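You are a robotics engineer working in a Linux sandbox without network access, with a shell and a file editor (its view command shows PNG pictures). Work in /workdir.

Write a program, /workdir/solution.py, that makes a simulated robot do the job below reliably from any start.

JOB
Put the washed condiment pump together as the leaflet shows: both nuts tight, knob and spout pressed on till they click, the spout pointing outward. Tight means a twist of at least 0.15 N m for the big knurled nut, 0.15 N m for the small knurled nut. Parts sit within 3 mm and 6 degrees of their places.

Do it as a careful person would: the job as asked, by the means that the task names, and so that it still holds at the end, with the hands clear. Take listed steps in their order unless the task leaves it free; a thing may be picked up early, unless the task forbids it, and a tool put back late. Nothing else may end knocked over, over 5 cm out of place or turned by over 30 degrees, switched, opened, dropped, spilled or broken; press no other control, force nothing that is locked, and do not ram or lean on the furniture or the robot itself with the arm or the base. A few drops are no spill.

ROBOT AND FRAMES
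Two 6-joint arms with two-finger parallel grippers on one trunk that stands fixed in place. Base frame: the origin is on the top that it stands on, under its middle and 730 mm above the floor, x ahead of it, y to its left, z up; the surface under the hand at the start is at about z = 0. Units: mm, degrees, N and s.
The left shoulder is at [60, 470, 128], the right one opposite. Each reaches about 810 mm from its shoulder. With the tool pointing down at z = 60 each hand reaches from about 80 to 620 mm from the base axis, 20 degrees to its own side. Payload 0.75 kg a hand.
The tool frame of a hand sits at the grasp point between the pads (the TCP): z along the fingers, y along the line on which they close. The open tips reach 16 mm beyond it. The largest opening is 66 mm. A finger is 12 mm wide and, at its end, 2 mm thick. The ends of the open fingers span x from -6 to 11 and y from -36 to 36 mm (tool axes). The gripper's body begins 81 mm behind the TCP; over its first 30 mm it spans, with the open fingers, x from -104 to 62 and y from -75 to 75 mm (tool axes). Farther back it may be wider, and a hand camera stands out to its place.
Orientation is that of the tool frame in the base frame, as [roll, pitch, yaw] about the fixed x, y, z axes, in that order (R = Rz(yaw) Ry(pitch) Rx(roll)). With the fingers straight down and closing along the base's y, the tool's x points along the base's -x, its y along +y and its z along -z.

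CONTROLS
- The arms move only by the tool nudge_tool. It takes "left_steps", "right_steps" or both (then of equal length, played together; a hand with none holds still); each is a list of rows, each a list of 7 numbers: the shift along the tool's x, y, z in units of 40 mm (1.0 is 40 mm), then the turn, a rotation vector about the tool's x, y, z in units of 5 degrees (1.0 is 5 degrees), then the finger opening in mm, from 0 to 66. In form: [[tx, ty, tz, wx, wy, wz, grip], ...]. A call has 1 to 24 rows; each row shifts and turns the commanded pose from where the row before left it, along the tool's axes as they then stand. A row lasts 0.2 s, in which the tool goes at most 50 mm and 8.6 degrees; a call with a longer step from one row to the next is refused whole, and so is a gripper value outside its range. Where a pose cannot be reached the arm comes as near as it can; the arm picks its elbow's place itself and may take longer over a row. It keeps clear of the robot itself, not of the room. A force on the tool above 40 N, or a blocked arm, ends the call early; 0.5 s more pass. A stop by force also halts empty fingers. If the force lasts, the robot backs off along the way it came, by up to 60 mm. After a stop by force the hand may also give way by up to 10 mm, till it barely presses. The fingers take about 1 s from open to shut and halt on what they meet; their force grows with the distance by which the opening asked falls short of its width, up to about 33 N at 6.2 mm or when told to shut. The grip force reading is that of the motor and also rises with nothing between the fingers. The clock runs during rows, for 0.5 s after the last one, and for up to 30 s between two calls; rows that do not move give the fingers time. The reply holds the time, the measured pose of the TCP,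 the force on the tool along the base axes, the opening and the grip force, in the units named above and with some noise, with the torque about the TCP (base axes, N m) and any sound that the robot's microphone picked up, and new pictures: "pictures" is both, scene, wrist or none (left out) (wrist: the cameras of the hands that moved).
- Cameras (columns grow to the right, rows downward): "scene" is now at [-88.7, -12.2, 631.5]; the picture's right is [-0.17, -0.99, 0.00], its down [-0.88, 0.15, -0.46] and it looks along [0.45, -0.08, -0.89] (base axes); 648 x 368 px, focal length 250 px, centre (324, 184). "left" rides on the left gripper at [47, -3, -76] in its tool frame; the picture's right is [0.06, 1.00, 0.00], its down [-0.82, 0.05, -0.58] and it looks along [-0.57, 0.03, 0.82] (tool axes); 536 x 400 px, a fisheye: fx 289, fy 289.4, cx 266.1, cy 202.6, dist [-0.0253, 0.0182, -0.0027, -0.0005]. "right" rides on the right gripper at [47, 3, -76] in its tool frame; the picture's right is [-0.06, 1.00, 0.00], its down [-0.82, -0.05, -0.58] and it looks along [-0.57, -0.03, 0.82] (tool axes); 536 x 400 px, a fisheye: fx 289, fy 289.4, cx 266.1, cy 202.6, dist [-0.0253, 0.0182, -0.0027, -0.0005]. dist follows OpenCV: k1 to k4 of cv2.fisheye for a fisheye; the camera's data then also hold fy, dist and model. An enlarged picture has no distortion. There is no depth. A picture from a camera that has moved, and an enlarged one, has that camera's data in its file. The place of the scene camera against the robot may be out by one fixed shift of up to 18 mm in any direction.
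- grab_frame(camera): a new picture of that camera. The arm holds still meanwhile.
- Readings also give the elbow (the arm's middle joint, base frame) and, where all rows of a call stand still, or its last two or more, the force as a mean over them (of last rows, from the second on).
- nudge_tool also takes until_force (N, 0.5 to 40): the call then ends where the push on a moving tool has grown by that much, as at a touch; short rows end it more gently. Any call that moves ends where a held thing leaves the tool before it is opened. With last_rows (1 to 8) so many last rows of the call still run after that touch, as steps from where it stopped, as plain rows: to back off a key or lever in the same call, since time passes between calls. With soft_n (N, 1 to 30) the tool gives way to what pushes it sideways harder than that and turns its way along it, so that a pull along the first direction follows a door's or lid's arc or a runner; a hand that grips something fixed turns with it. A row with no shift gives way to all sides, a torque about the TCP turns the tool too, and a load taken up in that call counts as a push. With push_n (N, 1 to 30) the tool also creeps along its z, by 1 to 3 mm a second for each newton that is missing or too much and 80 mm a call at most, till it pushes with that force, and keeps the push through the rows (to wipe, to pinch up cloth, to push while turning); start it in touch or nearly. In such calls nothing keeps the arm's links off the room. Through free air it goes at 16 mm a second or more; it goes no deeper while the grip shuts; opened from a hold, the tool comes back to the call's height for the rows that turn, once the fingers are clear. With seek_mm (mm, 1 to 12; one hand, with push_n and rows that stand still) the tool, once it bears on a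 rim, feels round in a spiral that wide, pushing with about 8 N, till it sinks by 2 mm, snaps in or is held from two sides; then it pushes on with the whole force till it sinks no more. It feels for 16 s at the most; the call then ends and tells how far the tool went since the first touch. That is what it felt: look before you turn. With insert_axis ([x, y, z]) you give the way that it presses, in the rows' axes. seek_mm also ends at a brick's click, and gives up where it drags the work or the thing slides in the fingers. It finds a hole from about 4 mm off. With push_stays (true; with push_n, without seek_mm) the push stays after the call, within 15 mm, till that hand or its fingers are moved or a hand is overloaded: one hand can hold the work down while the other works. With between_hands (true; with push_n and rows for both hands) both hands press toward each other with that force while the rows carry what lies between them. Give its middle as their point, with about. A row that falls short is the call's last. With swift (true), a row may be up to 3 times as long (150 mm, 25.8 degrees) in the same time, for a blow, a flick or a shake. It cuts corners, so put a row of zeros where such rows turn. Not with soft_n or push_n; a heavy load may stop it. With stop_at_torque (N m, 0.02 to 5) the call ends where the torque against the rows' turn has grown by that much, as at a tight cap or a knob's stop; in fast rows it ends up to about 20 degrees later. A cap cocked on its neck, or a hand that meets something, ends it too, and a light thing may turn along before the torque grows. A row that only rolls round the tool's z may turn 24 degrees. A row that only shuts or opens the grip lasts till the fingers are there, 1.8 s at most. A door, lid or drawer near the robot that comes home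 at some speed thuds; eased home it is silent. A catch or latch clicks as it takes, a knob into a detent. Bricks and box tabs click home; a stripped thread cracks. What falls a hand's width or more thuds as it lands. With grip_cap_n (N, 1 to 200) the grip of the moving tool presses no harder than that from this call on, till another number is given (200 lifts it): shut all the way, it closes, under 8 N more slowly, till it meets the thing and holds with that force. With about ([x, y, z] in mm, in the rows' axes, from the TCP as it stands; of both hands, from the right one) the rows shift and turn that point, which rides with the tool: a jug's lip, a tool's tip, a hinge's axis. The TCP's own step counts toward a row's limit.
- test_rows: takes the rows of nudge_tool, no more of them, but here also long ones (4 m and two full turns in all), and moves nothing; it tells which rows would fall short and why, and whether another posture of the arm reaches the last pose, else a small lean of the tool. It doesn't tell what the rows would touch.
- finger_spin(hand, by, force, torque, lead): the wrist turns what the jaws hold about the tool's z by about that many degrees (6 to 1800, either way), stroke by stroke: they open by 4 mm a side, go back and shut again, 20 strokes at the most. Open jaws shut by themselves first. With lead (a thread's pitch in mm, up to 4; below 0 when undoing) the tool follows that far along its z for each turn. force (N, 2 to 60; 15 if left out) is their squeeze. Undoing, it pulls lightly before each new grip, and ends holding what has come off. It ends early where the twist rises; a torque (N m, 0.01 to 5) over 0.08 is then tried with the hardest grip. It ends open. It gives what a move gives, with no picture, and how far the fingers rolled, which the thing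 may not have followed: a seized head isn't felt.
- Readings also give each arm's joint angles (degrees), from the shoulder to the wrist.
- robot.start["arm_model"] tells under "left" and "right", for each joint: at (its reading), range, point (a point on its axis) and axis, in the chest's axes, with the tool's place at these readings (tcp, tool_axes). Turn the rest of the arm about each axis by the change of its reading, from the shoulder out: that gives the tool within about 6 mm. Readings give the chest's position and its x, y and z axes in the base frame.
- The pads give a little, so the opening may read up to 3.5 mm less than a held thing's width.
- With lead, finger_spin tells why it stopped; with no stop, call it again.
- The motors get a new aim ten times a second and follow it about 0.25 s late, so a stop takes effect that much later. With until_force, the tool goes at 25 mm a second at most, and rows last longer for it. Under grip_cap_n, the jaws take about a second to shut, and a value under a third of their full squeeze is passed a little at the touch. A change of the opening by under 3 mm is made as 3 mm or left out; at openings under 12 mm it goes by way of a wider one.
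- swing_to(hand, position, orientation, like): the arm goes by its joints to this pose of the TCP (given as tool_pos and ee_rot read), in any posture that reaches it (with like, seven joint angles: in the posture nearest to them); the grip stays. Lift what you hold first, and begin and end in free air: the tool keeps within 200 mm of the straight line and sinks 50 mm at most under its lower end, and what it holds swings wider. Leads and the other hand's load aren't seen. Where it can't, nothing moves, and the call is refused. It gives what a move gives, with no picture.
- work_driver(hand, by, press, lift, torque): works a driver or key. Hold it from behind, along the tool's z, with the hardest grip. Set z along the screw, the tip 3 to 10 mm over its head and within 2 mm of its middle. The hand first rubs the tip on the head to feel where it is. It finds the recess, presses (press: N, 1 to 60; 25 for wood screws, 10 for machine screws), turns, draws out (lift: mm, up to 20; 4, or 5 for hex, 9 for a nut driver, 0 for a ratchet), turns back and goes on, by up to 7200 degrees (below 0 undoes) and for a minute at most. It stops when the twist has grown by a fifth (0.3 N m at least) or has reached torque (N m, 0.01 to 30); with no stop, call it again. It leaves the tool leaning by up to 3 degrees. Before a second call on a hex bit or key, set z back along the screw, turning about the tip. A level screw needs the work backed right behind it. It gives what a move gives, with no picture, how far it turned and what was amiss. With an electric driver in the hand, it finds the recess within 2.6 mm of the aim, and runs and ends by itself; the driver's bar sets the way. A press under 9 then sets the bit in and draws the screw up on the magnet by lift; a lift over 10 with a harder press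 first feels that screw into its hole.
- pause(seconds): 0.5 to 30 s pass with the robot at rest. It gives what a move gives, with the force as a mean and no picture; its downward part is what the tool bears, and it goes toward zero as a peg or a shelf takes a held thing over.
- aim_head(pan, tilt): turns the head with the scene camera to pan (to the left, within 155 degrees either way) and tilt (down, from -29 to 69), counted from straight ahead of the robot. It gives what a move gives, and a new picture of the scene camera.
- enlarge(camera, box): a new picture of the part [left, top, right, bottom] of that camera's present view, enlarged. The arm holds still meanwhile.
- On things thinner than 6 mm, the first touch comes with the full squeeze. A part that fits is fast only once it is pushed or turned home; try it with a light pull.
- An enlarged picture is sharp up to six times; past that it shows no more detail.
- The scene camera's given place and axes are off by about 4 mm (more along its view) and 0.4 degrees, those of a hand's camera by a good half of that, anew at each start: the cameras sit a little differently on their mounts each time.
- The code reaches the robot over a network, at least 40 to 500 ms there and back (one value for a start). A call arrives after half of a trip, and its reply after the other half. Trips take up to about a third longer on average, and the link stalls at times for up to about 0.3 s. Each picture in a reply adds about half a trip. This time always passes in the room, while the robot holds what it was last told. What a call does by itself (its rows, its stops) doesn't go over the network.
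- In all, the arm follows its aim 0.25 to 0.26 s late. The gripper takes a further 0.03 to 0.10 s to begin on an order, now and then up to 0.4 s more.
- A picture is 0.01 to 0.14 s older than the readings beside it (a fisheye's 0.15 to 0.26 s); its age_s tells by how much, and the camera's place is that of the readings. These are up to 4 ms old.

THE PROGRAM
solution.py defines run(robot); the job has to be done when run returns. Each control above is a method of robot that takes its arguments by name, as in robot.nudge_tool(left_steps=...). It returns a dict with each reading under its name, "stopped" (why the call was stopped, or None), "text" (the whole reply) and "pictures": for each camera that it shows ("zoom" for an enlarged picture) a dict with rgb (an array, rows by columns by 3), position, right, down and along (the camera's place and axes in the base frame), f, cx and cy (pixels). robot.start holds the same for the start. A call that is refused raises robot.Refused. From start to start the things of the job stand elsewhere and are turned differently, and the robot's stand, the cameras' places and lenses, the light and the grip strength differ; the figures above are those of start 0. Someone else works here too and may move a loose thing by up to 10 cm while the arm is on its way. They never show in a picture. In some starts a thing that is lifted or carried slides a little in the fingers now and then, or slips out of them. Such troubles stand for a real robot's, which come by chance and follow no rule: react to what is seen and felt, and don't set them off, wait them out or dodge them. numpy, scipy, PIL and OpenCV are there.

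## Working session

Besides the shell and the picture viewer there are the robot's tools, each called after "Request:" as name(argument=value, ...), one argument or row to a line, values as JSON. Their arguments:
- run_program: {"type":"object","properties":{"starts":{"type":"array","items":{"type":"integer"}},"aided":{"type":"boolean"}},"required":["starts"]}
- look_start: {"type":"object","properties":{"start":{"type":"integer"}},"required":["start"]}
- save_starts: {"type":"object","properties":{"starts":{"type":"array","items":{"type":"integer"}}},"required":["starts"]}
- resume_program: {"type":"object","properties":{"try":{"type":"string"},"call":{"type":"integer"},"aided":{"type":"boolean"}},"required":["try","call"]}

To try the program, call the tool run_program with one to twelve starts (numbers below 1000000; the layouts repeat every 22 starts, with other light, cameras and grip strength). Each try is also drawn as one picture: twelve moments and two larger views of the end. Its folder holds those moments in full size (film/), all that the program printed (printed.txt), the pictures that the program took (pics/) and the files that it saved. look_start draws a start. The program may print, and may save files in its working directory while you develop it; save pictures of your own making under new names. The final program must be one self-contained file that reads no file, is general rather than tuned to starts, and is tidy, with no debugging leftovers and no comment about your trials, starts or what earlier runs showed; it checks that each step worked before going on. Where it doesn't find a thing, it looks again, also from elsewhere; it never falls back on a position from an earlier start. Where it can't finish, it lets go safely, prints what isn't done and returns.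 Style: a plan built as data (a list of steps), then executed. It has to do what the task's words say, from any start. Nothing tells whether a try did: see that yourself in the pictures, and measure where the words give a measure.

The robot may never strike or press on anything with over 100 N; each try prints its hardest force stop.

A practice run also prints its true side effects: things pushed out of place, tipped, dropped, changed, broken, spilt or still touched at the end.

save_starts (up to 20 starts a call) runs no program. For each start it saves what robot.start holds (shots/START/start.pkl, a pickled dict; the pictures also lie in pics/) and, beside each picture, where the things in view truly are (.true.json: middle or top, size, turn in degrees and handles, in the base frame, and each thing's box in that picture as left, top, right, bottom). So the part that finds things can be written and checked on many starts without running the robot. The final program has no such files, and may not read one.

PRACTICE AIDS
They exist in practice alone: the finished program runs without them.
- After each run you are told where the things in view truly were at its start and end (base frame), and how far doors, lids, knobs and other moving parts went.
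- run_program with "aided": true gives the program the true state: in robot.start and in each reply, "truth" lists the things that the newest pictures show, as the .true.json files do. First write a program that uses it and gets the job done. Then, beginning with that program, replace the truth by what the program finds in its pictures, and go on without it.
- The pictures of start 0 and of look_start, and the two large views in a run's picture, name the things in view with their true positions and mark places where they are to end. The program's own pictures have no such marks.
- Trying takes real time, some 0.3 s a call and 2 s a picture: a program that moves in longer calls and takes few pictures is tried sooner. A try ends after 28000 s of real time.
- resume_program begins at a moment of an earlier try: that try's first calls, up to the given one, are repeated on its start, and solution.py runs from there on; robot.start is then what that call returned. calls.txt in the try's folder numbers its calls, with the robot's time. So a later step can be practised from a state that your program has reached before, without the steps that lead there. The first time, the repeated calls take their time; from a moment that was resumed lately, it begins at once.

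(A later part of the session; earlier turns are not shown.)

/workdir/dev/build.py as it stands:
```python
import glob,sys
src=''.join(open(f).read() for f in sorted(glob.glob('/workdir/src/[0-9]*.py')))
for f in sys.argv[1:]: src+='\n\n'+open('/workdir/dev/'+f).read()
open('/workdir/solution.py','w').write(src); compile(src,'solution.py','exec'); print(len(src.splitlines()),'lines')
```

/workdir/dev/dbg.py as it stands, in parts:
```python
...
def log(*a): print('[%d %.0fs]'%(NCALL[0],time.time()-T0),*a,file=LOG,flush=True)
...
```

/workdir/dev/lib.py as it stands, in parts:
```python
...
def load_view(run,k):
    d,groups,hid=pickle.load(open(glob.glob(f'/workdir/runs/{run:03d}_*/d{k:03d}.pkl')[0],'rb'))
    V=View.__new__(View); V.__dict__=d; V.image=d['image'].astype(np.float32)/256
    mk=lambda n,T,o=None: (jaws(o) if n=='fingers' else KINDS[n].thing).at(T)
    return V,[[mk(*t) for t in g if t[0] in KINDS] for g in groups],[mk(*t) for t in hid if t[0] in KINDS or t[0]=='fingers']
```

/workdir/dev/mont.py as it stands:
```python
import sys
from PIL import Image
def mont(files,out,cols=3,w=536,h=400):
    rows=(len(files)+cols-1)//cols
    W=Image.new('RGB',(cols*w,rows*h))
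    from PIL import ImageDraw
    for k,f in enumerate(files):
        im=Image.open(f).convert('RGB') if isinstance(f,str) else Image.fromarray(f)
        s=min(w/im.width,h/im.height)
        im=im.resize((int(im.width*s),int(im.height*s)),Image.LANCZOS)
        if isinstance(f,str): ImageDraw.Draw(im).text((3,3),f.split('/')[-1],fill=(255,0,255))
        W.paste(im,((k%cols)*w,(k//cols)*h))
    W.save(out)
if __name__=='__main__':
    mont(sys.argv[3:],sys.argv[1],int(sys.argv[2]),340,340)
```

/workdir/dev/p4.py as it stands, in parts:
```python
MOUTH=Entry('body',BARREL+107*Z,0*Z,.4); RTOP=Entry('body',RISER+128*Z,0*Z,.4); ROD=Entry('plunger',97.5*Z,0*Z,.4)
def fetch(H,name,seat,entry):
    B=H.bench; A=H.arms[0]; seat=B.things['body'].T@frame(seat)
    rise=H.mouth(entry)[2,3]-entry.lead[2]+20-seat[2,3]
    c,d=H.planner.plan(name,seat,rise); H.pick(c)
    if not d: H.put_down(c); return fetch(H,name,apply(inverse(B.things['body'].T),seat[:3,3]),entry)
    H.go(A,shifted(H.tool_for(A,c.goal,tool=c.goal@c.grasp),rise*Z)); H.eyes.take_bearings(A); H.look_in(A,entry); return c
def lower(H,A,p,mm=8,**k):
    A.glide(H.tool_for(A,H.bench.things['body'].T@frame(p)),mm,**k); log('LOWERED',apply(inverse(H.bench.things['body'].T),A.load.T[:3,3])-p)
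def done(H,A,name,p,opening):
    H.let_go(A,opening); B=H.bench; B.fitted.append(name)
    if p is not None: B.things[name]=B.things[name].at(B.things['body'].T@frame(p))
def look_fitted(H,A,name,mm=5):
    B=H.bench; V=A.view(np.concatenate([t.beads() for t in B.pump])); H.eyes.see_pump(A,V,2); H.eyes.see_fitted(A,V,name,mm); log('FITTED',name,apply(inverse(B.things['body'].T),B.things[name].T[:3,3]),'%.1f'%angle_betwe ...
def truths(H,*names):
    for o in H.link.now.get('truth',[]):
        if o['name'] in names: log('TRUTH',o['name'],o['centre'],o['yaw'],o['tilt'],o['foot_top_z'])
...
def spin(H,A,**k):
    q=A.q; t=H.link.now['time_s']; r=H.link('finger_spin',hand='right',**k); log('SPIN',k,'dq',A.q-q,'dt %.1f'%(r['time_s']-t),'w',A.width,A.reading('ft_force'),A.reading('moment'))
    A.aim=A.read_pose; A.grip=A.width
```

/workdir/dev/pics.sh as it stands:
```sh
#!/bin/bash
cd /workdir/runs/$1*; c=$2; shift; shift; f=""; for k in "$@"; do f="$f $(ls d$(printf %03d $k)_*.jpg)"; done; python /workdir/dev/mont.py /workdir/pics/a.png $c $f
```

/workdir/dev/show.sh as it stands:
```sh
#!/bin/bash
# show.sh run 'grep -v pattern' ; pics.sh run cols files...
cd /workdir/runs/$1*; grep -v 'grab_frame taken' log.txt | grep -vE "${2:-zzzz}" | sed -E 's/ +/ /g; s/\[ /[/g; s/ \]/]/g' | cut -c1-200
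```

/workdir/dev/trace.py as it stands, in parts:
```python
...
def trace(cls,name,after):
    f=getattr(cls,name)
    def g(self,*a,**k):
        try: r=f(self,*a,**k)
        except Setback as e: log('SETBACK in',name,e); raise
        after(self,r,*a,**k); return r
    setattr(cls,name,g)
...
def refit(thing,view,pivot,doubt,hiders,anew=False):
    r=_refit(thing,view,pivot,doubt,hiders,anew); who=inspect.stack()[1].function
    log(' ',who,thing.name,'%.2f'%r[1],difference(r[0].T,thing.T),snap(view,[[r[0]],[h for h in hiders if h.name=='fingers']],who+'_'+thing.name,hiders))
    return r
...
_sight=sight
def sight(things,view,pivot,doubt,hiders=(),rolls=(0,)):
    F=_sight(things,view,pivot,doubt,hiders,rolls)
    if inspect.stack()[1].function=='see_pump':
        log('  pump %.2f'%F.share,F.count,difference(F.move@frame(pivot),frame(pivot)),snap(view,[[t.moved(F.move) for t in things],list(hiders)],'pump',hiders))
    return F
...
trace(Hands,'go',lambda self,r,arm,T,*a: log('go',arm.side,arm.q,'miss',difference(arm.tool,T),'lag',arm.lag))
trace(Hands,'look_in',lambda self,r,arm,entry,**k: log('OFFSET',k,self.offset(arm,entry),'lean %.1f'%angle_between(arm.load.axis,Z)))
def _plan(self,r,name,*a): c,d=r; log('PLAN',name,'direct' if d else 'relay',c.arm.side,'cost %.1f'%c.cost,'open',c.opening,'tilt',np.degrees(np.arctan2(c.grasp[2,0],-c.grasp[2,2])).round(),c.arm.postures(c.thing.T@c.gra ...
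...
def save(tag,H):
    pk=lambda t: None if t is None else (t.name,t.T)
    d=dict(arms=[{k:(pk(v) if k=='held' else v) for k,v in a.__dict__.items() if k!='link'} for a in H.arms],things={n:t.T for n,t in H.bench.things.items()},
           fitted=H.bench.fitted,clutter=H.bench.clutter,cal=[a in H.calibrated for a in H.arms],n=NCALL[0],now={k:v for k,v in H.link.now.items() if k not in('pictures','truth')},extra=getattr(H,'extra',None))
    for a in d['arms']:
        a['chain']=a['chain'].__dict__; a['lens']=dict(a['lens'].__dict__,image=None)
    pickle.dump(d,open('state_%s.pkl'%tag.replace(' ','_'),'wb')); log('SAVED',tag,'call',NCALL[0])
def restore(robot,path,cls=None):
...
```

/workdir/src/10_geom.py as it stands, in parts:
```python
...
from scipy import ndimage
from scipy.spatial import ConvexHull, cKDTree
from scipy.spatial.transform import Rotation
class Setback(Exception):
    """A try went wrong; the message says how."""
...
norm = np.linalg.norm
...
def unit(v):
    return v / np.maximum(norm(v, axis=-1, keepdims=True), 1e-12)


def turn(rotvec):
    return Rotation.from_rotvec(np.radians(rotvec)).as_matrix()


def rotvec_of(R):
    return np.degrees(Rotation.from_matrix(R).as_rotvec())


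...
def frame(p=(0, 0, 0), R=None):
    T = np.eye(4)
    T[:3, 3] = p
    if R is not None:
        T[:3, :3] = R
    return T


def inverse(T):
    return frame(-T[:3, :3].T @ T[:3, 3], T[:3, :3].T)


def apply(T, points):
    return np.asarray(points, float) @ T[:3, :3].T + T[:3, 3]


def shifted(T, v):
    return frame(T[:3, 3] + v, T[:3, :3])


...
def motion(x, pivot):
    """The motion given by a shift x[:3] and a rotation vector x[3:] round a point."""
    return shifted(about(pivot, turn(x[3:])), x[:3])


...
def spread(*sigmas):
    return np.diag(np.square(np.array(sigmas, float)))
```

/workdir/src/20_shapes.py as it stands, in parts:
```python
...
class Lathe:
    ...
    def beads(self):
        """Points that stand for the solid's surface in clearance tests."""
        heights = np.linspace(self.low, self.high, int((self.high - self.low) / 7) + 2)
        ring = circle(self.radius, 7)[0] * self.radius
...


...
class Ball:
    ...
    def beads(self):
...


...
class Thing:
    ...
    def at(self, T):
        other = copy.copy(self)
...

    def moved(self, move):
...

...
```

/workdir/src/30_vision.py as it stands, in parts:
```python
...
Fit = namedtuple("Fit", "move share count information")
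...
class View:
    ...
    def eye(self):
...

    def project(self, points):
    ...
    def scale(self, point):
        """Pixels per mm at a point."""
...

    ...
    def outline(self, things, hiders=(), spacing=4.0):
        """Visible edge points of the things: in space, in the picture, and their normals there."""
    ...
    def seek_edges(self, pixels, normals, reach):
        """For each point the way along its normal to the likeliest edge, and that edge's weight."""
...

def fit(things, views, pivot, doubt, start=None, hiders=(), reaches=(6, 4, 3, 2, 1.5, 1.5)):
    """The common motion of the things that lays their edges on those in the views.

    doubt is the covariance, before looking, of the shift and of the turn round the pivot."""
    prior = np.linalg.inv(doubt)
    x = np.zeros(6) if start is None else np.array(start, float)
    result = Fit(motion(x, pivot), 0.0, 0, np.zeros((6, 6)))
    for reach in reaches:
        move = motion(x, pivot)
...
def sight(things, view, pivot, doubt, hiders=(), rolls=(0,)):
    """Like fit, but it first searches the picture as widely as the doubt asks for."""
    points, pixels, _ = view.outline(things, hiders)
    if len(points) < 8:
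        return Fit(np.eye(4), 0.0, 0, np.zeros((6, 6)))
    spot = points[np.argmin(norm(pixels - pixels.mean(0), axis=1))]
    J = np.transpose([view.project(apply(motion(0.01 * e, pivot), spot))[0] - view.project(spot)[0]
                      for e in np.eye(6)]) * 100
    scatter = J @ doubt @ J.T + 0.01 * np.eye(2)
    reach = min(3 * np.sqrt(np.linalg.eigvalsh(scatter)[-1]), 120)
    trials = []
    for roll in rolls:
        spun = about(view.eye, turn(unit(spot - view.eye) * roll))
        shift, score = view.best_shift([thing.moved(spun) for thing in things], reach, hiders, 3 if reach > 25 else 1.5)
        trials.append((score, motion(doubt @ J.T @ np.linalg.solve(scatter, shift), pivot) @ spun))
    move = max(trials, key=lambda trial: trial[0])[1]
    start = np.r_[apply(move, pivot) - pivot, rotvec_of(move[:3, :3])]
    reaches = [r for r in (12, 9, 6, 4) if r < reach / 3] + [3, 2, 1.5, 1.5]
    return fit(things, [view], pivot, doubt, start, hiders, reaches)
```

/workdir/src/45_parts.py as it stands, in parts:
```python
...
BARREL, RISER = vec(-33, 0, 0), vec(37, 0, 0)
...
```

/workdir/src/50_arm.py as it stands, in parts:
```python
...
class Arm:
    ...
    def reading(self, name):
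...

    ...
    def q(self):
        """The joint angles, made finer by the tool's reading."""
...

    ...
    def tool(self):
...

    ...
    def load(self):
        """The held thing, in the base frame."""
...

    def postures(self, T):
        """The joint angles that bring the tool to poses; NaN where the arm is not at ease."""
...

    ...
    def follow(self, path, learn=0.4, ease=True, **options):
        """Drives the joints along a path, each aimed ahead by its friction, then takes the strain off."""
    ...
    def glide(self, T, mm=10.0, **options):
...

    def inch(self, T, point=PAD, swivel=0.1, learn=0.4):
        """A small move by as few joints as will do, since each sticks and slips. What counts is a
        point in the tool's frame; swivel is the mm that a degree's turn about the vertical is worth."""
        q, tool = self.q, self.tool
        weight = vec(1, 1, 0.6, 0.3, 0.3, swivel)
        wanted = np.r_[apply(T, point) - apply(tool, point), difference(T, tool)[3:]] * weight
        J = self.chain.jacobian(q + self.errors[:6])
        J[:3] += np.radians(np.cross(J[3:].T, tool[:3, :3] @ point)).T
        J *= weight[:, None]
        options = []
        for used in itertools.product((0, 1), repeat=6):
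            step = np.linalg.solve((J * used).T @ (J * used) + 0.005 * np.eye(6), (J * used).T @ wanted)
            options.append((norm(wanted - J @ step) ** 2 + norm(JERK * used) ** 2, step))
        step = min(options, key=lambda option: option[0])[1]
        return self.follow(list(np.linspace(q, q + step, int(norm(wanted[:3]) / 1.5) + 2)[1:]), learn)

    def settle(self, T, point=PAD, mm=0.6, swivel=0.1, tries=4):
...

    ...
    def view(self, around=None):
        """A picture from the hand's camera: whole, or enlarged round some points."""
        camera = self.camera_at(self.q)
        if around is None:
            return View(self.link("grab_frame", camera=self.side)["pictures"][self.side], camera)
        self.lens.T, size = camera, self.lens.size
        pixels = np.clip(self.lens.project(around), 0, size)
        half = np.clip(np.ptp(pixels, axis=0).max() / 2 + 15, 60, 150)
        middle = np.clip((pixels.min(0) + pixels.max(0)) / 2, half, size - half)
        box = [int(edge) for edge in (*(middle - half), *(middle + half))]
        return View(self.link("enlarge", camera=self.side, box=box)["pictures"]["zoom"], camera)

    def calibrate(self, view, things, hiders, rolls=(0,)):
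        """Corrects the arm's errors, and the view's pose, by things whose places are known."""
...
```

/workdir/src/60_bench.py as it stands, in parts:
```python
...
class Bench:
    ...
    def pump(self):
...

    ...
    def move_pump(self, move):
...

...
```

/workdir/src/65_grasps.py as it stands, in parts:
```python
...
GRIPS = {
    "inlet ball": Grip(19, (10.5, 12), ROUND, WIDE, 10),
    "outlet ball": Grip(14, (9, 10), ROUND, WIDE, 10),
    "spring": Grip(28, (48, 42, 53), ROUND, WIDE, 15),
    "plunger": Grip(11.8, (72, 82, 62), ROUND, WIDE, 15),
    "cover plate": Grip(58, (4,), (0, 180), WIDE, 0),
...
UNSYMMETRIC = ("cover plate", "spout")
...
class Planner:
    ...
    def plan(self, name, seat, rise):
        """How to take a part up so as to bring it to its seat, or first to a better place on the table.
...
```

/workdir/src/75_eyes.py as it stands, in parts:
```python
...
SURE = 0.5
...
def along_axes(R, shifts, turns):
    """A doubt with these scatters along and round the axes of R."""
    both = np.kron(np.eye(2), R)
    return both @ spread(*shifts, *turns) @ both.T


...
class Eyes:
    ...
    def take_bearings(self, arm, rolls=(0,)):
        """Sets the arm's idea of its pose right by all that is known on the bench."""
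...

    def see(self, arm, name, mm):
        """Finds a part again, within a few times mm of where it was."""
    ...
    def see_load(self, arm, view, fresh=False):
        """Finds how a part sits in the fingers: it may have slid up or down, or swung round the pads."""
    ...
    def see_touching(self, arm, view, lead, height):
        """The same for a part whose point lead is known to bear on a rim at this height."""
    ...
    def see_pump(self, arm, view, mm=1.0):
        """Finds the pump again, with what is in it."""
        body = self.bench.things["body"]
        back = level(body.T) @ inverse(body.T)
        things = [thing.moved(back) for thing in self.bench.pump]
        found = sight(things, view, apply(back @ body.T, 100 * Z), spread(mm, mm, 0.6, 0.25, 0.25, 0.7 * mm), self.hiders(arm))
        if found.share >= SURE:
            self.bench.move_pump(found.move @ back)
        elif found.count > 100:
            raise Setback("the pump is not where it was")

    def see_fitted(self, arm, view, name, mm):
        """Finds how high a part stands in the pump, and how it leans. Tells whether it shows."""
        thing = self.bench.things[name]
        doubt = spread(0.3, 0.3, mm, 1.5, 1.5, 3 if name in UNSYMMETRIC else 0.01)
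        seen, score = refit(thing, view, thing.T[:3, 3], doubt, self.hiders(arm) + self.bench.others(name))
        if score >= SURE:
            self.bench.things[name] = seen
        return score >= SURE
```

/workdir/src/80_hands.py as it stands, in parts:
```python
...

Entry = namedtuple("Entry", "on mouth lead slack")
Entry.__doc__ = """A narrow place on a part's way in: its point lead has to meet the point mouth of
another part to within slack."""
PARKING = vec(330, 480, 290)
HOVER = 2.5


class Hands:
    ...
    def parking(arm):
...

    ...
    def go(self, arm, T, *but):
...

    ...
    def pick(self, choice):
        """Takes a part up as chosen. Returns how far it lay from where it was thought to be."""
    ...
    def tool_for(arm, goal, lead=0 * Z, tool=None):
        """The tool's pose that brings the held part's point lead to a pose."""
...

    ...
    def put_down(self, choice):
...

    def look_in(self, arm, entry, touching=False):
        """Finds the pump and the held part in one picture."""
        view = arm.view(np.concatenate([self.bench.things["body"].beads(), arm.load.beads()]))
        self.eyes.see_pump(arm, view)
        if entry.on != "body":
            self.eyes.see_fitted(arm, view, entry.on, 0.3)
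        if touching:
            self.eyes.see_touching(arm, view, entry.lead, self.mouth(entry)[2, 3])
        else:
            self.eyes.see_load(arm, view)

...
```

Request:
resume_program(
  try="031_start0",
  call=144,
  aided=true,
)

```text
start 0: the program crashed; ended at 382 s after 82 calls; force stops 0; side effects: sp lock is still touched; picture: runs/033_start0/film.png
truly, at the start (base frame, mm): pump body middle [364.0, -208.0, 64.0], turned -5.0 degrees; inlet ball middle [406.0, -9.0, 18.0], turned 36.0 degrees; outlet ball middle [464.0, -43.0, 7.0], turned -135.0 degrees; spring middle [428.0, 75.0, 37.0], turned -17.0 degrees; plunger middle [116.0, 1.0, 49.0], turned -24.0 degrees; cover plate middle [451.0, -407.0, 24.0], turned -91.0 degrees; portion collar middle [267.0, -455.0, 16.0], turned 30.0 degrees; portion collar middle [467.0, -265.0, 8.0], turned 19.0 degrees; big knurled nut middle [231.0, -126.0, 11.0], turned -151.0 degrees; small knurled nut middle [331.0, -313.0, 15.0], turned -177.0 degrees; plunger knob middle [213.0, -224.0, 13.0], turned 66.0 degrees; pump spout middle [511.0, 121.0, 17.0], turned 95.0 degrees; divider middle [334.0, 380.0, 36.0], turned -90.0 degrees; dispenser lid middle [439.0, 540.0, 18.0], turned -90.0 degrees; divider middle [334.0, 347.0, 36.0], turned -90.0 degrees; label dispenser middle [304.0, 540.0, 35.0], turned -90.0 degrees
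truly, at the end (base frame, mm): pump body middle [364.0, -208.0, 64.0], turned -4.0 degrees; outlet ball middle [464.0, -43.0, 7.0], turned -135.0 degrees; plunger middle [331.0, -205.0, 125.0], turned -65.0 degrees; cover plate middle [363.0, -207.0, 89.0], turned -5.0 degrees; portion collar middle [267.0, -455.0, 16.0], turned 30.0 degrees; portion collar middle [467.0, -265.0, 8.0], turned 19.0 degrees; big knurled nut middle [231.0, -126.0, 11.0], turned -151.0 degrees; small knurled nut middle [400.0, -212.0, 136.0], turned 68.0 degrees; plunger knob middle [213.0, -224.0, 13.0], turned 66.0 degrees; pump spout middle [511.0, 121.0, 17.0], turned 95.0 degrees; leaflet middle [608.0, -170.0, 133.0], turned -90.0 degrees; drying board middle [377.0, -406.0, 10.0], turned -91.0 degrees; divider middle [334.0, 380.0, 36.0], turned -90.0 degrees; label dispenser middle [304.0, 540.0, 35.0], turned -90.0 degrees; divider middle [334.0, 347.0, 36.0], turned -90.0 degrees; dispenser lid middle [439.0, 540.0, 18.0], turned -90.0 degrees
  r = _umath_linalg.det(a, signature=signature)
Traceback (most recent call last):
  File "solution.py", line 1594, in run
    through(A,[(P(-1.5,d,alpha),4),(P(-2.5,-1.2,alpha),4),(P(-4,-.5,0),5),(P(-5,0,0),2)],learn=0); o1=H.offset(A,E); F=A.reading('ft_force')
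    ~~~~~~~^^^^^^^^^^^^^^^^^^^^^^^^^^^^^^^^^^^^^^^^^^^^^^^^^^^^^^^^^^^^^^^^^^^^^^^^^^^^^^^^^^^^^^
  File "solution.py", line 1586, in through
    return A.follow(path,**k)
           ~~~~~~~~^^^^^^^^^^
  File "solution.py", line 1550, in follow
    b=self.q; lag=self.lag.copy(); r=_follow(self,path,learn,ease,**k)
                                     ~~~~~~~^^^^^^^^^^^^^^^^^^^^^^^^^^
  File "solution.py", line 866, in follow
    reply = self.play([self.chain.pose(q + self.lag) for q in aims], **options)
  File "solution.py", line 849, in play
    way = difference(aim, self.aim)
  File "solution.py", line 94, in difference
    return np.r_[A[:3, 3] - B[:3, 3], rotvec_of(A[:3, :3] @ B[:3, :3].T)]
                                      ~~~~~~~~~^^^^^^^^^^^^^^^^^^^^^^^^^
  File "solution.py", line 38, in rotvec_of
    return np.degrees(Rotation.from_matrix(R).as_rotvec())
                      ~~~~~~~~~~~~~~~~~~~~^^^
  File "scipy/spatial/transform/_rotation.pyx", line 1159, in scipy.spatial.transform._rotation.Rotation.from_matrix
numpy.linalg.LinAlgError: SVD did not converge
```

```bash
cd /workdir; dev/show.sh 033 'glide|cal r|  pump|see_load|OFFSET'
```

```text
[148 71s] TRIAL t10 True start [4.01 0.26 2.81] end [-0.49 -0.36 -4.78] [-0.61 -0.48 -5.2] [-0.9 -0.9 -2.] lean 1.2 [362.81 -207.73]
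[153 83s] TRIAL t10 True start [1.4 -1.09 4.75] end [-0.84 -0.33 -3.13] [-1. -0.47 -3.09] [1.2 0.6 1.3] lean 0.2 [363.04 -207.36]
[158 94s] TRIAL t10 True start [2.24 0.63 3.11] end [0.75 0.42 -4.48] [-0.39 -0.5 -4.39] [-1.7 -1.9 -0.7] lean 7.6 [362.79 -207.74]
[163 107s] TRIAL t10 True start [2.68 0.69 4.5] end [-0.43 -0.47 -3.06] [-0.13 -0.36 -2.97] [3.1 2.3 0.5] lean 0.2 [363.27 -206.93]
[168 119s] TRIAL t10 True start [2.33 -0.73 3.61] end [-0.95 -0.72 -2.91] [-0.96 -0.45 -2.83] [-1.8 -2.9 -4.2] lean 0.7 [362.57 -207.12]
[173 131s] TRIAL t10 True start [2.52 0.39 3.86] end [-0.49 -0.74 -3.63] [-0.86 -0.52 -3.53] [-2. -2.2 -2.] lean 0.6 [363. -207.11]
[178 141s] TRIAL t10 True start [2.11 -0.17 2.92] end [-0.41 0.16 -3.25] [-0.85 -0.53 -3.36] [-1.1 -0.8 -0.7] lean 3.9 [362.72 -207.05]
[183 152s] TRIAL t10b False start [1.63 -1.42 2.62] end [2.49 1.76 0.68] [2.35 1.73 0.8] [0.8 0.7 3.8] lean 0.6 [362.74 -207.04]
[188 164s] TRIAL t10b False start [1.93 -0.34 5.16] end [3.36 2.51 0.18] [3.03 1.64 0.17] [1.2 0.3 2.9] lean 3.3 [363.4 -207.14]
[193 175s] TRIAL t10b True start [1.4 0.73 4.28] end [-0.75 -0.21 -5.62] [-0.82 -0.35 -5.86] [-1. -0.1 -2.8] lean 0.2 [362.49 -207.62]
[198 186s] TRIAL t10b True start [0.89 -1.28 3.49] end [-0.14 0.04 -5.58] [-0.18 -0.34 -5.4] [0. 0.1 -2.3] lean 0.3 [362.92 -208.03]
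[203 197s] TRIAL t10b False start [2.05 -0.42 2.98] end [2.54 1.1 0.06] [1.54 1.34 0.04] [3.6 1.9 3.3] lean 3.9 [363.19 -207.39]
[208 207s] TRIAL t10b True start [0.95 0.19 4.01] end [0.26 -0.38 -3.87] [0.42 -0.69 -3.83] [1.4 1.2 -1.2] lean 0.9 [362.55 -207.88]
[213 217s] TRIAL t10b True start [2.02 -0.55 4.82] end [0.36 -0.34 -4.8] [0.46 -0.52 -4.75] [0.2 0.4 -2.9] lean 0.2 [362.31 -207.84]
[218 227s] TRIAL t6 True start [1.33 -1.04 3.04] end [1.06 0.59 -5.29] [-0.14 -0.81 -5.39] [-0.5 0.1 -4.7] lean 5.6 [363.49 -207.81]
[223 239s] TRIAL t6 True start [1.82 -0.55 2.79] end [1.19 0.04 -6.06] [-0.06 -0.52 -5.91] [0.8 -0.6 -2.3] lean 4.7 [363.8 -207.74]
```

```bash
cd /workdir; python - <<'EOF'
p='/workdir/src/80_hands.py'; s=open(p).read()
i=s.index('    def look_in(')
s=s[:i]+'''    def look_in(self, arm, entry):
        """Finds the pump and the held part in one picture."""
        view = arm.view(np.concatenate([self.bench.things["body"].beads(), arm.load.beads()]))
        self.eyes.see_pump(arm, view)
        if entry.on != "body":
            self.eyes.see_fitted(arm, view, entry.on, 0.3)
        self.eyes.see_load(arm, view)
        return view

    def over(self, arm, entry, height, aside=0.0, tilt=0.0):
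        """The tool's pose with the held part over a mouth, and set off and dipped toward the camera."""
        mouth, near = self.mouth(entry), unit(arm.tool[:3, 0] * (1, 1, 0))
        goal = frame(mouth[:3, 3] + height * Z + aside * near, turn(np.cross(Z, near) * tilt) @ mouth[:3, :3])
        return self.tool_for(arm, goal, entry.lead)

    def enter(self, arm, entry):
        """Gets the held part past a narrow place. Tilted, its low edge passes the rim first, is drawn
        against it, and so leads the rest in."""
        swivel = 0.6 if arm.held.name == "cover plate" else 0.1
        for tilt in itertools.islice(itertools.cycle(entry.tilts), 12):
            aside = 1.3 * entry.side * bool(tilt)
            arm.glide(self.over(arm, entry, 9, aside, tilt), 6)
            self.look_in(arm, entry)
            hover = self.over(arm, entry, 4, aside, tilt)
            arm.glide(hover, 2)
            arm.settle(hover, apply(arm.held.T, entry.lead), 0.7, swivel, 2)
            way = ((-1.5, aside, tilt), (-2.5, -0.8 * aside, tilt), (-4, -0.3 * aside, 0), (-5.5, 0, 0))
            arm.trace([self.over(arm, entry, *stage) for stage in way], 4 if tilt else 2)
            view = self.look_in(arm, entry)
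            offset = self.offset(arm, entry)
            if offset[2] < -2.2 and norm(offset[:2]) < 2.5:
                return
            self.eyes.see_touching(arm, view, entry.lead, self.mouth(entry)[2, 3])
        raise Setback(f"the {arm.held.name} does not go in")
'''
s=s.replace('''Entry = namedtuple("Entry", "on mouth lead slack")
Entry.__doc__ = """A narrow place on a part's way in: its point lead has to meet the point mouth of
another part to within slack."""''','''Entry = namedtuple("Entry", "on mouth lead side tilts")
Entry.__doc__ = """A narrow place on a part's way in: its point lead has to meet the point mouth of
another part, and go over it (side 1) or into it (-1). The tilts are tried in turn."""''').replace("HOVER = 2.5\n","")
open(p,'w').write(s)
p='/workdir/src/50_arm.py'; s=open(p).read()
s=s.replace('''    def inch(self''','''    def trace(self, poses, rows, **options):
        """Goes through poses that lie close together, in so many rows from each to the next."""
        stages = [self.q, *self.postures(np.array(poses))]
        if np.isnan(stages).any():
            raise Setback("the arm does not reach there")
        path = [q for a, b in zip(stages, stages[1:]) for q in np.linspace(a, b, rows + 1)[1:]]
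        return self.follow(path, learn=0, **options)

    def inch(self''')
open(p,'w').write(s)
p='/workdir/dev/p4.py'; s=open(p).read()
s=s.replace("MOUTH=Entry('body',BARREL+107*Z,0*Z,.4); RTOP=Entry('body',RISER+128*Z,0*Z,.4); ROD=Entry('plunger',97.5*Z,0*Z,.4)","MOUTH=Entry('body',BARREL+107*Z,0*Z,-1,(0,0,5)); RTOP=Entry('body',RISER+128*Z,0*Z,1,(8,)); ROD=Entry('plunger',97.5*Z,0*Z,1,(0,0,8))")
s=s.replace("c,d=H.planner.plan(name,seat,rise); H.pick(c)","""c,d=H.planner.plan(name,seat,rise)
    if c.arm not in H.calibrated: H.calibrate(c.arm)
    try: H.pick(c)
    except Setback:
        reseed(H,c.arm,name); return fetch(H,name,apply(inverse(B.things['body'].T),seat[:3,3]),entry)""")
s=s.replace("if not d: H.put_down(c); return","if not d:\n        H.put_down(c); H.eyes.see(c.arm,name,4)\n        if c.arm is not A: H.go(c.arm,H.parking(c.arm))\n        return")
s+='''
def reseed(H,A,name):
    A.glide(shifted(A.tool,60*Z)); H.link('grab_frame',camera='scene'); t=H.bench.things[name]
    tn={'big nut':'big knurled nut','small nut':'small knurled nut','knob':'plunger knob','spout':'pump spout','first collar':'portion collar','second collar':'portion collar'}.get(name,name)
    c=min((np.array(o['centre']) for o in H.link.now['truth'] if o['name']==tn),key=lambda c:norm(c-t.middle)); log('RESEED',c-t.middle); assert norm(c-t.middle)>8
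    H.bench.things[name]=t.at(shifted(t.T,(c-t.middle)*(1,1,0)))
'''
open(p,'w').write(s)
EOF
cat > dev/p5.py <<'EOF'
def run(robot):
    H=restore(robot,'032_start0/state_at_snut.pkl'); A=H.arms[0]; B=H.bench; name='small nut'; yaw=A.q[0]
    for tq,by in ((.08,1300),(.12,60),(.17,60),(.25,60),(.35,40)):
        spin(H,A,by=by,force=15,torque=tq,lead=2); look_fitted(H,A,name,4); truths(H,'pump body','small knurled nut')
    A.glide(shifted(A.tool,40*Z)); save('snut_tight',H)
    name='big nut'
    c=fetch(H,name,BARREL+100*Z,ROD); save('bnut_held',H)
    A.glide(H.over(A,ROD,2)); H.enter(A,ROD._replace(lead=17*Z)); save('bnut_rod',H)
    H.enter(A,Entry('body',BARREL+107*Z,0*Z,1,(0,5))); lower(H,A,BARREL+100*Z,3); done(H,A,name,BARREL+99*Z,56); look_fitted(H,A,name); truths(H,'big knurled nut'); save('bnut',H)
EOF
python dev/build.py dbg.py trace.py p4.py p5.py
```

```text
1611 lines
```

Request:
resume_program(
  try="032_start0",
  call=207,
  aided=true,
)

```text
start 0: the program crashed; ended at 465 s after 34 calls; force stops 0; side effects: sp gland is still touched; picture: runs/034_start0/film.png
truly, at the start (base frame, mm): pump body middle [364.0, -208.0, 64.0], turned -5.0 degrees; inlet ball middle [406.0, -9.0, 18.0], turned 36.0 degrees; outlet ball middle [464.0, -43.0, 7.0], turned -135.0 degrees; spring middle [428.0, 75.0, 37.0], turned -17.0 degrees; plunger middle [116.0, 1.0, 49.0], turned -24.0 degrees; cover plate middle [451.0, -407.0, 24.0], turned -91.0 degrees; portion collar middle [267.0, -455.0, 16.0], turned 30.0 degrees; portion collar middle [467.0, -265.0, 8.0], turned 19.0 degrees; big knurled nut middle [231.0, -126.0, 11.0], turned -151.0 degrees; small knurled nut middle [331.0, -313.0, 15.0], turned -177.0 degrees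; plunger knob middle [213.0, -224.0, 13.0], turned 66.0 degrees; pump spout middle [511.0, 121.0, 17.0], turned 95.0 degrees; divider middle [334.0, 380.0, 36.0], turned -90.0 degrees; dispenser lid middle [439.0, 540.0, 18.0], turned -90.0 degrees; divider middle [334.0, 347.0, 36.0], turned -90.0 degrees; label dispenser middle [304.0, 540.0, 35.0], turned -90.0 degrees
truly, at the end (base frame, mm): pump body middle [362.0, -210.0, 64.0], turned -7.0 degrees; outlet ball middle [464.0, -43.0, 7.0], turned -135.0 degrees; plunger middle [329.0, -206.0, 125.0], turned -67.0 degrees; cover plate middle [361.0, -210.0, 89.0], turned -6.0 degrees; portion collar middle [267.0, -455.0, 16.0], turned 30.0 degrees; portion collar middle [467.0, -265.0, 8.0], turned 19.0 degrees; big knurled nut middle [329.0, -206.0, 177.0], turned -33.0 degrees; small knurled nut middle [399.0, -214.0, 100.0], turned 53.0 degrees; plunger knob middle [213.0, -224.0, 13.0], turned 66.0 degrees; pump spout middle [511.0, 121.0, 17.0], turned 95.0 degrees; divider middle [334.0, 380.0, 36.0], turned -90.0 degrees; drying board middle [377.0, -406.0, 10.0], turned -91.0 degrees; label dispenser middle [304.0, 540.0, 35.0], turned -90.0 degrees; divider middle [334.0, 347.0, 36.0], turned -90.0 degrees; leaflet middle [608.0, -170.0, 133.0], turned -90.0 degrees; dispenser lid middle [439.0, 540.0, 18.0], turned -90.0 degrees
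Traceback (most recent call last):
  File "solution.py", line 1610, in run
    A.glide(H.over(A,ROD,2)); H.enter(A,ROD._replace(lead=17*Z)); save('bnut_rod',H)
                              ~~~~~~~^^^^^^^^^^^^^^^^^^^^^^^^^^^
  File "solution.py", line 1466, in enter
    self.look_in(arm, entry)
    ~~~~~~~~~~~~^^^^^^^^^^^^
  File "solution.py", line 1512, in g
    try: r=f(self,*a,**k)
           ~^^^^^^^^^^^^^
  File "solution.py", line 1447, in look_in
    self.eyes.see_pump(arm, view)
    ~~~~~~~~~~~~~~~~~~^^^^^^^^^^^
  File "solution.py", line 1329, in see_pump
    raise Setback("the pump is not where it was")
<run_path>.Setback: the pump is not where it was
```

```bash
cd /workdir; dev/show.sh 034 'glide|cal r|  pump|see_load|strokes|TEXT finger_spin stopped|inch'
```

```text
[208 76s] TEXT finger_spin fingers rolled: 870.0
[208 76s] SPIN {'by': 1300, 'force': 15, 'torque': 0.08, 'lead': 2} dq [0.01 0.11 1.39 0.08 -2. 147.85] dt 65.6 w 66.0 [-0.1 -0.2 0.7] [-0.06 0.04 0.]
[209 78s] see_fitted small nut 0.66 [0.4 0.43 -5.57 -0.08 0.41 0.] d002_see_fitted_small_nut.jpg
[209 78s] FITTED small nut [37.1 0.18 94.52] 0.1 body [362.43 -208.71 0.38] -5.8
[209 78s] TRUTH pump body [363.0, -208.0, 64.0] -6.0 0 [0.0, 128.0]
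[209 78s] TRUTH small knurled nut [400.0, -212.0, 101.0] -91.0 0 [94.0, 108.0]
[210 94s] TEXT finger_spin fingers rolled: 60.0
[210 94s] SPIN {'by': 60, 'force': 15, 'torque': 0.12, 'lead': 2} dq [0. -0.04 0.03 -0.28 -0.06 5.08] dt 15.6 w 49.0 [1.8 0.7 1.2] [-0.08 0.14 -0.03]
[211 95s] see_fitted small nut 0.67 [0.11 0.15 0.08 0.21 -0.2 0.] d004_see_fitted_small_nut.jpg
[211 95s] FITTED small nut [37.22 0.35 94.7] 0.4 body [362.51 -208.44 0.43] -5.6
[211 95s] TRUTH pump body [363.0, -208.0, 64.0] -5.0 0 [0.0, 128.0]
[211 95s] TRUTH small knurled nut [400.0, -212.0, 101.0] -153.0 0 [94.0, 108.0]
[212 112s] TEXT finger_spin fingers rolled: 60.0
[212 112s] SPIN {'by': 60, 'force': 15, 'torque': 0.17, 'lead': 2} dq [0.12 0. 0.29 0.07 -0.42 -0.99] dt 14.9 w 48.6 [-0.3 -0.2 0.2] [0.03 -0.14 0.06]
[213 113s] see_fitted small nut 0.66 [0.02 -0.08 -0.04 -0.25 -0.06 0.] d006_see_fitted_small_nut.jpg
[213 113s] FITTED small nut [37.28 0.27 94.86] 0.2 body [362.04 -208.33 -0.29] -5.6
[213 113s] TRUTH pump body [363.0, -208.0, 64.0] -5.0 0 [0.0, 128.0]
[213 113s] TRUTH small knurled nut [400.0, -212.0, 100.0] 148.0 0 [93.0, 107.0]
[214 136s] TEXT finger_spin fingers rolled: 60.0
[214 136s] SPIN {'by': 60, 'force': 15, 'torque': 0.25, 'lead': 2} dq [-0.08 -0.25 0.44 -0.12 -0.23 -1.12] dt 16.8 w 48.6 [3.4 3. 1.4] [-0.09 0.05 0.01]
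[215 137s] see_fitted small nut 0.63 [-0.02 0.01 -0.08 0.15 0.11 -0.] d008_see_fitted_small_nut.jpg
[215 137s] FITTED small nut [37.32 0.28 95.18] 0.2 body [362.02 -208.72 -0.55] -6.0
[215 137s] TRUTH pump body [363.0, -208.0, 64.0] -5.0 0 [0.0, 128.0]
[215 137s] TRUTH small knurled nut [400.0, -212.0, 100.0] 87.0 0 [93.0, 107.0]
[216 158s] TEXT finger_spin fingers rolled: 40.0
[216 158s] SPIN {'by': 40, 'force': 15, 'torque': 0.35, 'lead': 2} dq [0.21 0.03 -0.02 0.18 -0.12 -20.61] dt 14.3 w 48.6 [-2.1 -1.4 -1.] [0.03 -0.15 0.04]
[217 159s] see_fitted small nut 0.77 [-0.08 -0.1 -1.03 0.56 0.08 0.] d010_see_fitted_small_nut.jpg
[217 159s] FITTED small nut [37.38 0.18 94.93] 0.5 body [361.28 -210.46 -0.68] -6.7
[217 159s] TRUTH pump body [362.0, -210.0, 64.0] -7.0 0 [0.0, 128.0]
[217 159s] TRUTH small knurled nut [399.0, -214.0, 100.0] 53.0 0 [93.0, 107.0]
[218 161s] SAVED snut_tight call 218
[218 162s] PLAN big nut direct right cost 1.2 open 63 tilt -10.0 [68.38 20.67 104.19 -12.33 62.71 131.29] [43.37 2.11 108.71 1.31 61.4 -29.67] [328.65 -205.83 100.21]
[219 166s] go right [69.53 16.21 98.69 -12.02 71.84 131.03] miss [1.49 1.68 2.77 0.68 -0.71 0.03] lag [-0.03 -0.37 -0.34 0.23 0.12 -0.06]
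[221 169s] see big nut 0.01 [1.45 6.29 -0.01 -0.02 -0.02 0.03] d012_see_big_nut.jpg
[223 171s] RESEED [72.1 8.05 0.51]
[223 172s] PLAN big nut direct right cost 1.4 open 63 tilt -20.0 [64.01 30.97 88.52 -20.7 73.8 129.14] [43.71 -4.1 117.63 1.2 47.94 -14.89] [328.42 -205.79 101.9]
[224 174s] go right [66.13 28.87 81.01 -19.79 83.63 128.33] miss [-0.59 1.74 1.7 -0.12 -0.17 -0.11] lag [-0.17 -0.38 -0.18 0.42 0.02 -0.27]
[226 178s] see big nut 0.75 [-0.26 -0.64 -0.31 -0.08 -0.07 0.] d013_see_big_nut.jpg
[229 182s] see big nut 0.68 [0.26 0.04 0.22 -0.11 -0.09 0.] d014_see_big_nut.jpg
[232 186s] grip 0 46.2 32.9
[236 199s] go right [43.51 -9.6 105.31 0.7 64.99 -13.9] miss [-1.64 -2.44 2.33 0.33 -0.19 0.15] lag [0.03 -0.3 -0.21 0.21 -0.06 -0.11]
[238 203s] see_fitted plunger 0.71 [0.14 -0.03 -0. -0.3 0.08 0.] d017_see_fitted_plunger.jpg
[238 203s] OFFSET {} [-1.96 -2.54 22.43] lean 0.1
[238 203s] SAVED bnut_held call 238
[241 209s] SETBACK in look_in the pump is not where it was
```

```bash
cd /workdir; tail -9 runs/034_start0/log.txt | cut -c1-170; dev/pics.sh 034 4 10 13 16 19
```

```text
[238 203s]   pump 0.64 648 [ 0.36  1.01 -2.06 -0.01  0.23 -0.15] d016_pump.jpg
[238 203s]   see_fitted plunger 0.71 [ 0.14 -0.03 -0.   -0.3   0.08  0.  ] d017_see_fitted_plunger.jpg
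[238 203s]   see_load big nut 0.88 [-0.01  0.01  0.11  0.12 -0.05 -0.  ] d018_see_load_big_nut.jpg
[238 203s] OFFSET {} [-1.96 -2.54 22.43] lean 0.1
[238 203s] SAVED bnut_held call 238
[239 206s]     glide miss [-1.63  0.51 -0.64  0.02 -0.08  0.26] F [ 1.   0.7 -0.3]
[240 208s]     glide miss [-0.92 -0.54 -0.76 -0.23  0.12 -0.05] F [ 0.1  0.1 -3.5]
[241 209s]   pump 0.40 629 [ 0.87  0.22  0.49 -0.42  0.11  0.01] d019_pump.jpg
[241 209s] SETBACK in look_in the pump is not where it was
```

View /workdir/pics/a.png

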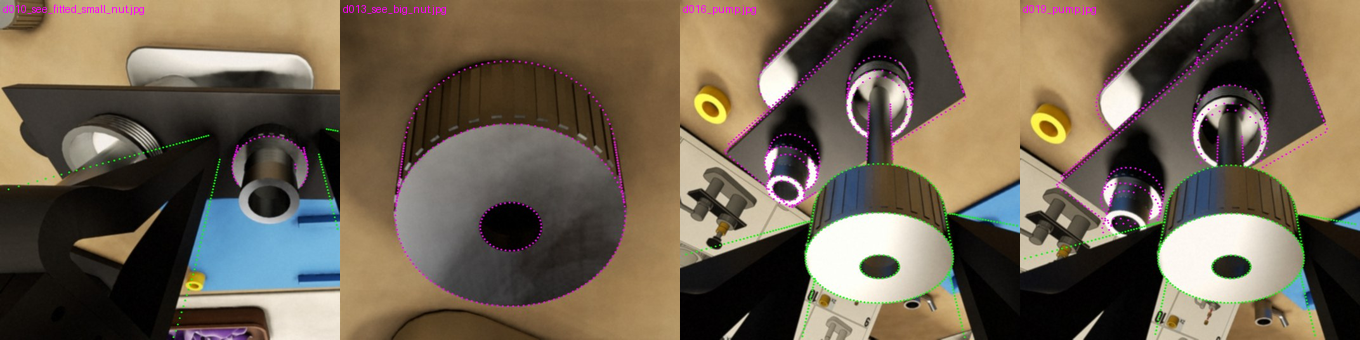

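```bash
cd /workdir; cat > /tmp/t.py <<'EOF'
import sys; sys.path.insert(0,'/workdir/dev')
from lib import *
for run,ks in ((29,(1,3,4,5,13,22,26)),(34,(10,13,16,19))):
    for k in ks:
        V,G,H=load_view(run,k); print(run,k,V.size,V.focal.round(),G[0][0].name,'%.1f px/mm'%V.scale(G[0][0].middle),V.dist)
EOF
python /tmp/t.py
```

```text
29 1 [536. 536.] [1127. 1127.] inlet ball 7.7 px/mm None
29 3 [536. 536.] [1198. 1198.] inlet ball 10.7 px/mm None
29 4 [536. 536.] [1218. 1218.] inlet ball 12.0 px/mm None
29 5 [536. 536.] [454. 454.] body 2.6 px/mm None
29 13 [536. 536.] [483. 483.] body 3.2 px/mm None
29 22 [536. 536.] [758. 758.] plunger 5.7 px/mm None
29 26 [536. 536.] [430. 430.] body 2.0 px/mm None
34 10 [536. 536.] [342. 342.] small nut 3.4 px/mm None
34 13 [536. 536.] [1081. 1081.] big nut 7.0 px/mm None
34 16 [536. 536.] [452. 452.] body 1.9 px/mm None
34 19 [536. 536.] [446. 446.] body 2.2 px/mm None
```

```bash
cd /workdir; python - <<'EOF'
p='/workdir/src/30_vision.py'; s=open(p).read()
i=s.index('def fit('); j=s.index('def sight(')
s=s[:i]+'''def fit(things, view, pivot, doubt, start=None, hiders=(), reaches=(6, 4, 3, 2, 1.5, 1.5)):
    """The common motion of the things that lays their edges on those in the view.

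    doubt is the covariance, before looking, of the shift and of the turn round the pivot. The things
    may also look a little too large or small, so their size tells only roughly how far off they are."""
    prior = block_diag(np.linalg.inv(doubt), 1 / 0.15 ** 2)
    x = np.zeros(6) if start is None else np.array(start, float)
    result = Fit(motion(x, pivot), 0.0, 0, np.zeros((6, 6)))
    for reach in reaches:
        move = motion(x, pivot)
        points, pixels, normals = view.outline([thing.moved(move) for thing in things], hiders)
        if len(points) < 4:
            return result
        slopes = np.stack([((view.project(points + 0.01 * e) - pixels) * normals).sum(1) * 100 for e in (X, Y, Z)], 1)
        spokes = points - points.mean(0)
        J = np.c_[slopes, np.radians(np.cross(points - pivot - x[:3], slopes)),
                  (slopes * spokes).sum(1) / np.sqrt((spokes ** 2).sum(1).mean())]
        blur = np.maximum(0.25 * norm(slopes, axis=1), 1)
        gap, strength = view.seek_edges(pixels, normals, max(reach, 1.5 * np.median(blur)))
        step = np.zeros(7)
        trust = min(1.0, 60 / len(gap)) / (0.35 * blur) ** 2
        for _ in range(6):
            weight = trust * strength / (1 + ((gap - J @ step) / np.maximum(0.25 * reach + 0.1, 0.5 * blur)) ** 2) ** 1.5
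            total = J.T @ (J * weight[:, None]) + prior
            step = np.linalg.solve(total, J.T @ (weight * gap) - prior[:, :6] @ x)
        x = np.r_[x[:3] + step[:3], rotvec_of(turn(step[3:6]) @ turn(x[3:]))]
        share = np.mean((strength > 0) & (np.abs(gap - J @ step) < blur))
        information = (total - prior - np.outer(total[6], total[6]) / total[6, 6])[:6, :6]
        result = Fit(motion(x, pivot), float(share), len(gap), information)
    return result


'''+s[j:]
s=s.replace("return fit(things, [view], pivot","return fit(things, view, pivot")
open(p,'w').write(s)
p='/workdir/src/10_geom.py'; s=open(p).read()
s=s.replace("from scipy.spatial import C","from scipy.linalg import block_diag\nfrom scipy.spatial import C")
open(p,'w').write(s)
p='/workdir/src/50_arm.py'; s=open(p).read()
s=s.replace("/ 2 + 15, 60, 150)","/ 2 + 15, 80, 150)")
open(p,'w').write(s)
p='/workdir/src/75_eyes.py'; s=open(p).read()
s=s.replace('''        if found.share >= SURE:
            self.bench.move_pump(found.move @ back)
        elif found.count > 100:
            raise Setback("the pump is not where it was")
''','''        if found.share < 0.35 and found.count > 100:
            raise Setback("the pump is not where it was")
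        if found.share >= 0.35:
            self.bench.move_pump(found.move @ back)
            if "cover plate" in self.bench.fitted:
                self.see_fitted(arm, view, "cover plate", spread(0.2, 0.2, 0.01, 0.01, 0.01, 0.4))
''').replace("spread(mm, mm, 0.6, 0.25, 0.25, 0.7 * mm)","spread(mm, mm, 0.5, 0.2, 0.2, 0.7 * mm)")
s=s.replace('''    def see_fitted(self, arm, view, name, mm):
        """Finds how high a part stands in the pump, and how it leans. Tells whether it shows."""
        thing = self.bench.things[name]
        doubt = spread(0.3, 0.3, mm, 1.5, 1.5, 3 if name in UNSYMMETRIC else 0.01)
''','''    def see_fitted(self, arm, view, name, doubt):
        """Finds how a part stands in the pump. Tells whether it shows."""
        thing = self.bench.things[name]
''').replace("    both = np.kron(np.eye(2), R)","    both = block_diag(R, R)")
open(p,'w').write(s)
p='/workdir/src/80_hands.py'; s=open(p).read()
s=s.replace('''    def look_in(self, arm, entry):''','''    def look_in(self, arm, entry, lean=0.3):''').replace("self.eyes.see_fitted(arm, view, entry.on, 0.3)","self.eyes.see_fitted(arm, view, entry.on, spread(0.1, 0.1, 0.1, lean, lean, 0.01))")
open(p,'w').write(s)
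p='/workdir/dev/p4.py'; s=open(p).read()
s=s.replace("H.eyes.see_fitted(A,V,name,mm);","H.eyes.see_fitted(A,V,name,spread(.3,.3,mm,.5,.5,3 if name in UNSYMMETRIC else .01));")
s=s.replace("H.go(A,shifted(H.tool_for(A,c.goal,tool=c.goal@c.grasp),rise*Z)); H.eyes.take_bearings(A); H.look_in(A,entry); return c",
"T=H.tool_for(A,c.goal,tool=c.goal@c.grasp); near=unit(T[:3,0]*(1,1,0)); H.go(A,shifted(T,rise*Z-near*(GRIPS[name].width/2+5)*(name!='cover plate'))); H.eyes.take_bearings(A); H.look_in(A,entry,1.5); return c")
s+='''
def nominal(H,name,p): H.bench.things[name]=H.bench.things[name].at(H.bench.things['body'].T@frame(p))
'''
open(p,'w').write(s)
p='/workdir/dev/trace.py'; s=open(p).read()
s=s.replace("lambda self,r,arm,entry,**k: log('OFFSET',k,","lambda self,r,arm,entry,*k: log('OFFSET',")
s=s.replace("    log(' ',who,thing.name,","    if who=='see_fitted' and thing.name=='cover plate': return r\n    log(' ',who,thing.name,")
open(p,'w').write(s)
EOF
cat > dev/p5.py <<'EOF'
def run(robot):
    H=restore(robot,'034_start0/state_snut_tight.pkl'); A=H.arms[0]; B=H.bench; nominal(H,'small nut',RISER+93*Z); nominal(H,'plunger',BARREL+76.2*Z)
    name='big nut'
    c=fetch(H,name,BARREL+100*Z,ROD); save('bnut_held',H); E=ROD._replace(lead=17*Z)
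    A.glide(H.over(A,ROD,15)); A.glide(H.over(A,E,6,3.5),5)
    for h in (2,-2,-5,-8):
        A.glide(H.over(A,E,h,3.5),1.5,learn=0); log('PROBE',h,H.offset(A,E),A.reading('ft_force'))
    H.look_in(A,E); truths(H,'plunger','big knurled nut'); A.glide(H.over(A,E,8,3.5),5)
    H.enter(A,E); save('bnut_rod',H)
    H.enter(A,Entry('body',BARREL+107*Z,0*Z,1,(0,5))); lower(H,A,BARREL+100*Z,3); done(H,A,name,BARREL+99*Z,56); look_fitted(H,A,name); truths(H,'big knurled nut'); save('bnut',H)
EOF
python dev/build.py dbg.py trace.py p4.py p5.py
```

```text
1616 lines
```

Request:
resume_program(
  try="034_start0",
  call=218,
  aided=true,
)

```text
start 0: the program crashed; ended at 479 s after 33 calls; force stops 0; side effects: sp gland is still touched; picture: runs/035_start0/film.png
truly, at the start (base frame, mm): pump body middle [364.0, -208.0, 64.0], turned -5.0 degrees; inlet ball middle [406.0, -9.0, 18.0], turned 36.0 degrees; outlet ball middle [464.0, -43.0, 7.0], turned -135.0 degrees; spring middle [428.0, 75.0, 37.0], turned -17.0 degrees; plunger middle [116.0, 1.0, 49.0], turned -24.0 degrees; cover plate middle [451.0, -407.0, 24.0], turned -91.0 degrees; portion collar middle [267.0, -455.0, 16.0], turned 30.0 degrees; portion collar middle [467.0, -265.0, 8.0], turned 19.0 degrees; big knurled nut middle [231.0, -126.0, 11.0], turned -151.0 degrees; small knurled nut middle [331.0, -313.0, 15.0], turned -177.0 degrees; plunger knob middle [213.0, -224.0, 13.0], turned 66.0 degrees; pump spout middle [511.0, 121.0, 17.0], turned 95.0 degrees; divider middle [334.0, 380.0, 36.0], turned -90.0 degrees; dispenser lid middle [439.0, 540.0, 18.0], turned -90.0 degrees; divider middle [334.0, 347.0, 36.0], turned -90.0 degrees; label dispenser middle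 [304.0, 540.0, 35.0], turned -90.0 degrees
truly, at the end (base frame, mm): pump body middle [362.0, -210.0, 64.0], turned -7.0 degrees; outlet ball middle [464.0, -43.0, 7.0], turned -135.0 degrees; plunger middle [329.0, -206.0, 125.0], turned -67.0 degrees; cover plate middle [361.0, -210.0, 89.0], turned -6.0 degrees; portion collar middle [267.0, -455.0, 16.0], turned 30.0 degrees; portion collar middle [467.0, -265.0, 8.0], turned 19.0 degrees; big knurled nut middle [328.0, -205.0, 172.0], turned -34.0 degrees; small knurled nut middle [399.0, -214.0, 100.0], turned 53.0 degrees; plunger knob middle [213.0, -224.0, 13.0], turned 66.0 degrees; pump spout middle [511.0, 121.0, 17.0], turned 95.0 degrees; divider middle [334.0, 380.0, 36.0], turned -90.0 degrees; drying board middle [377.0, -406.0, 10.0], turned -91.0 degrees; label dispenser middle [304.0, 540.0, 35.0], turned -90.0 degrees; divider middle [334.0, 347.0, 36.0], turned -90.0 degrees; leaflet middle [608.0, -170.0, 133.0], turned -90.0 degrees; dispenser lid middle [439.0, 540.0, 18.0], turned -90.0 degrees
Traceback (most recent call last):
  File "solution.py", line 1615, in run
    H.enter(A,E); save('bnut_rod',H)
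    ~~~~~~~^^^^^
  File "solution.py", line 1473, in enter
    view = self.look_in(arm, entry)
  File "solution.py", line 1513, in g
    try: r=f(self,*a,**k)
           ~^^^^^^^^^^^^^
  File "solution.py", line 1448, in look_in
    self.eyes.see_pump(arm, view)
    ~~~~~~~~~~~~~~~~~~^^^^^^^^^^^
  File "solution.py", line 1327, in see_pump
    raise Setback("the pump is not where it was")
<run_path>.Setback: the pump is not where it was
```

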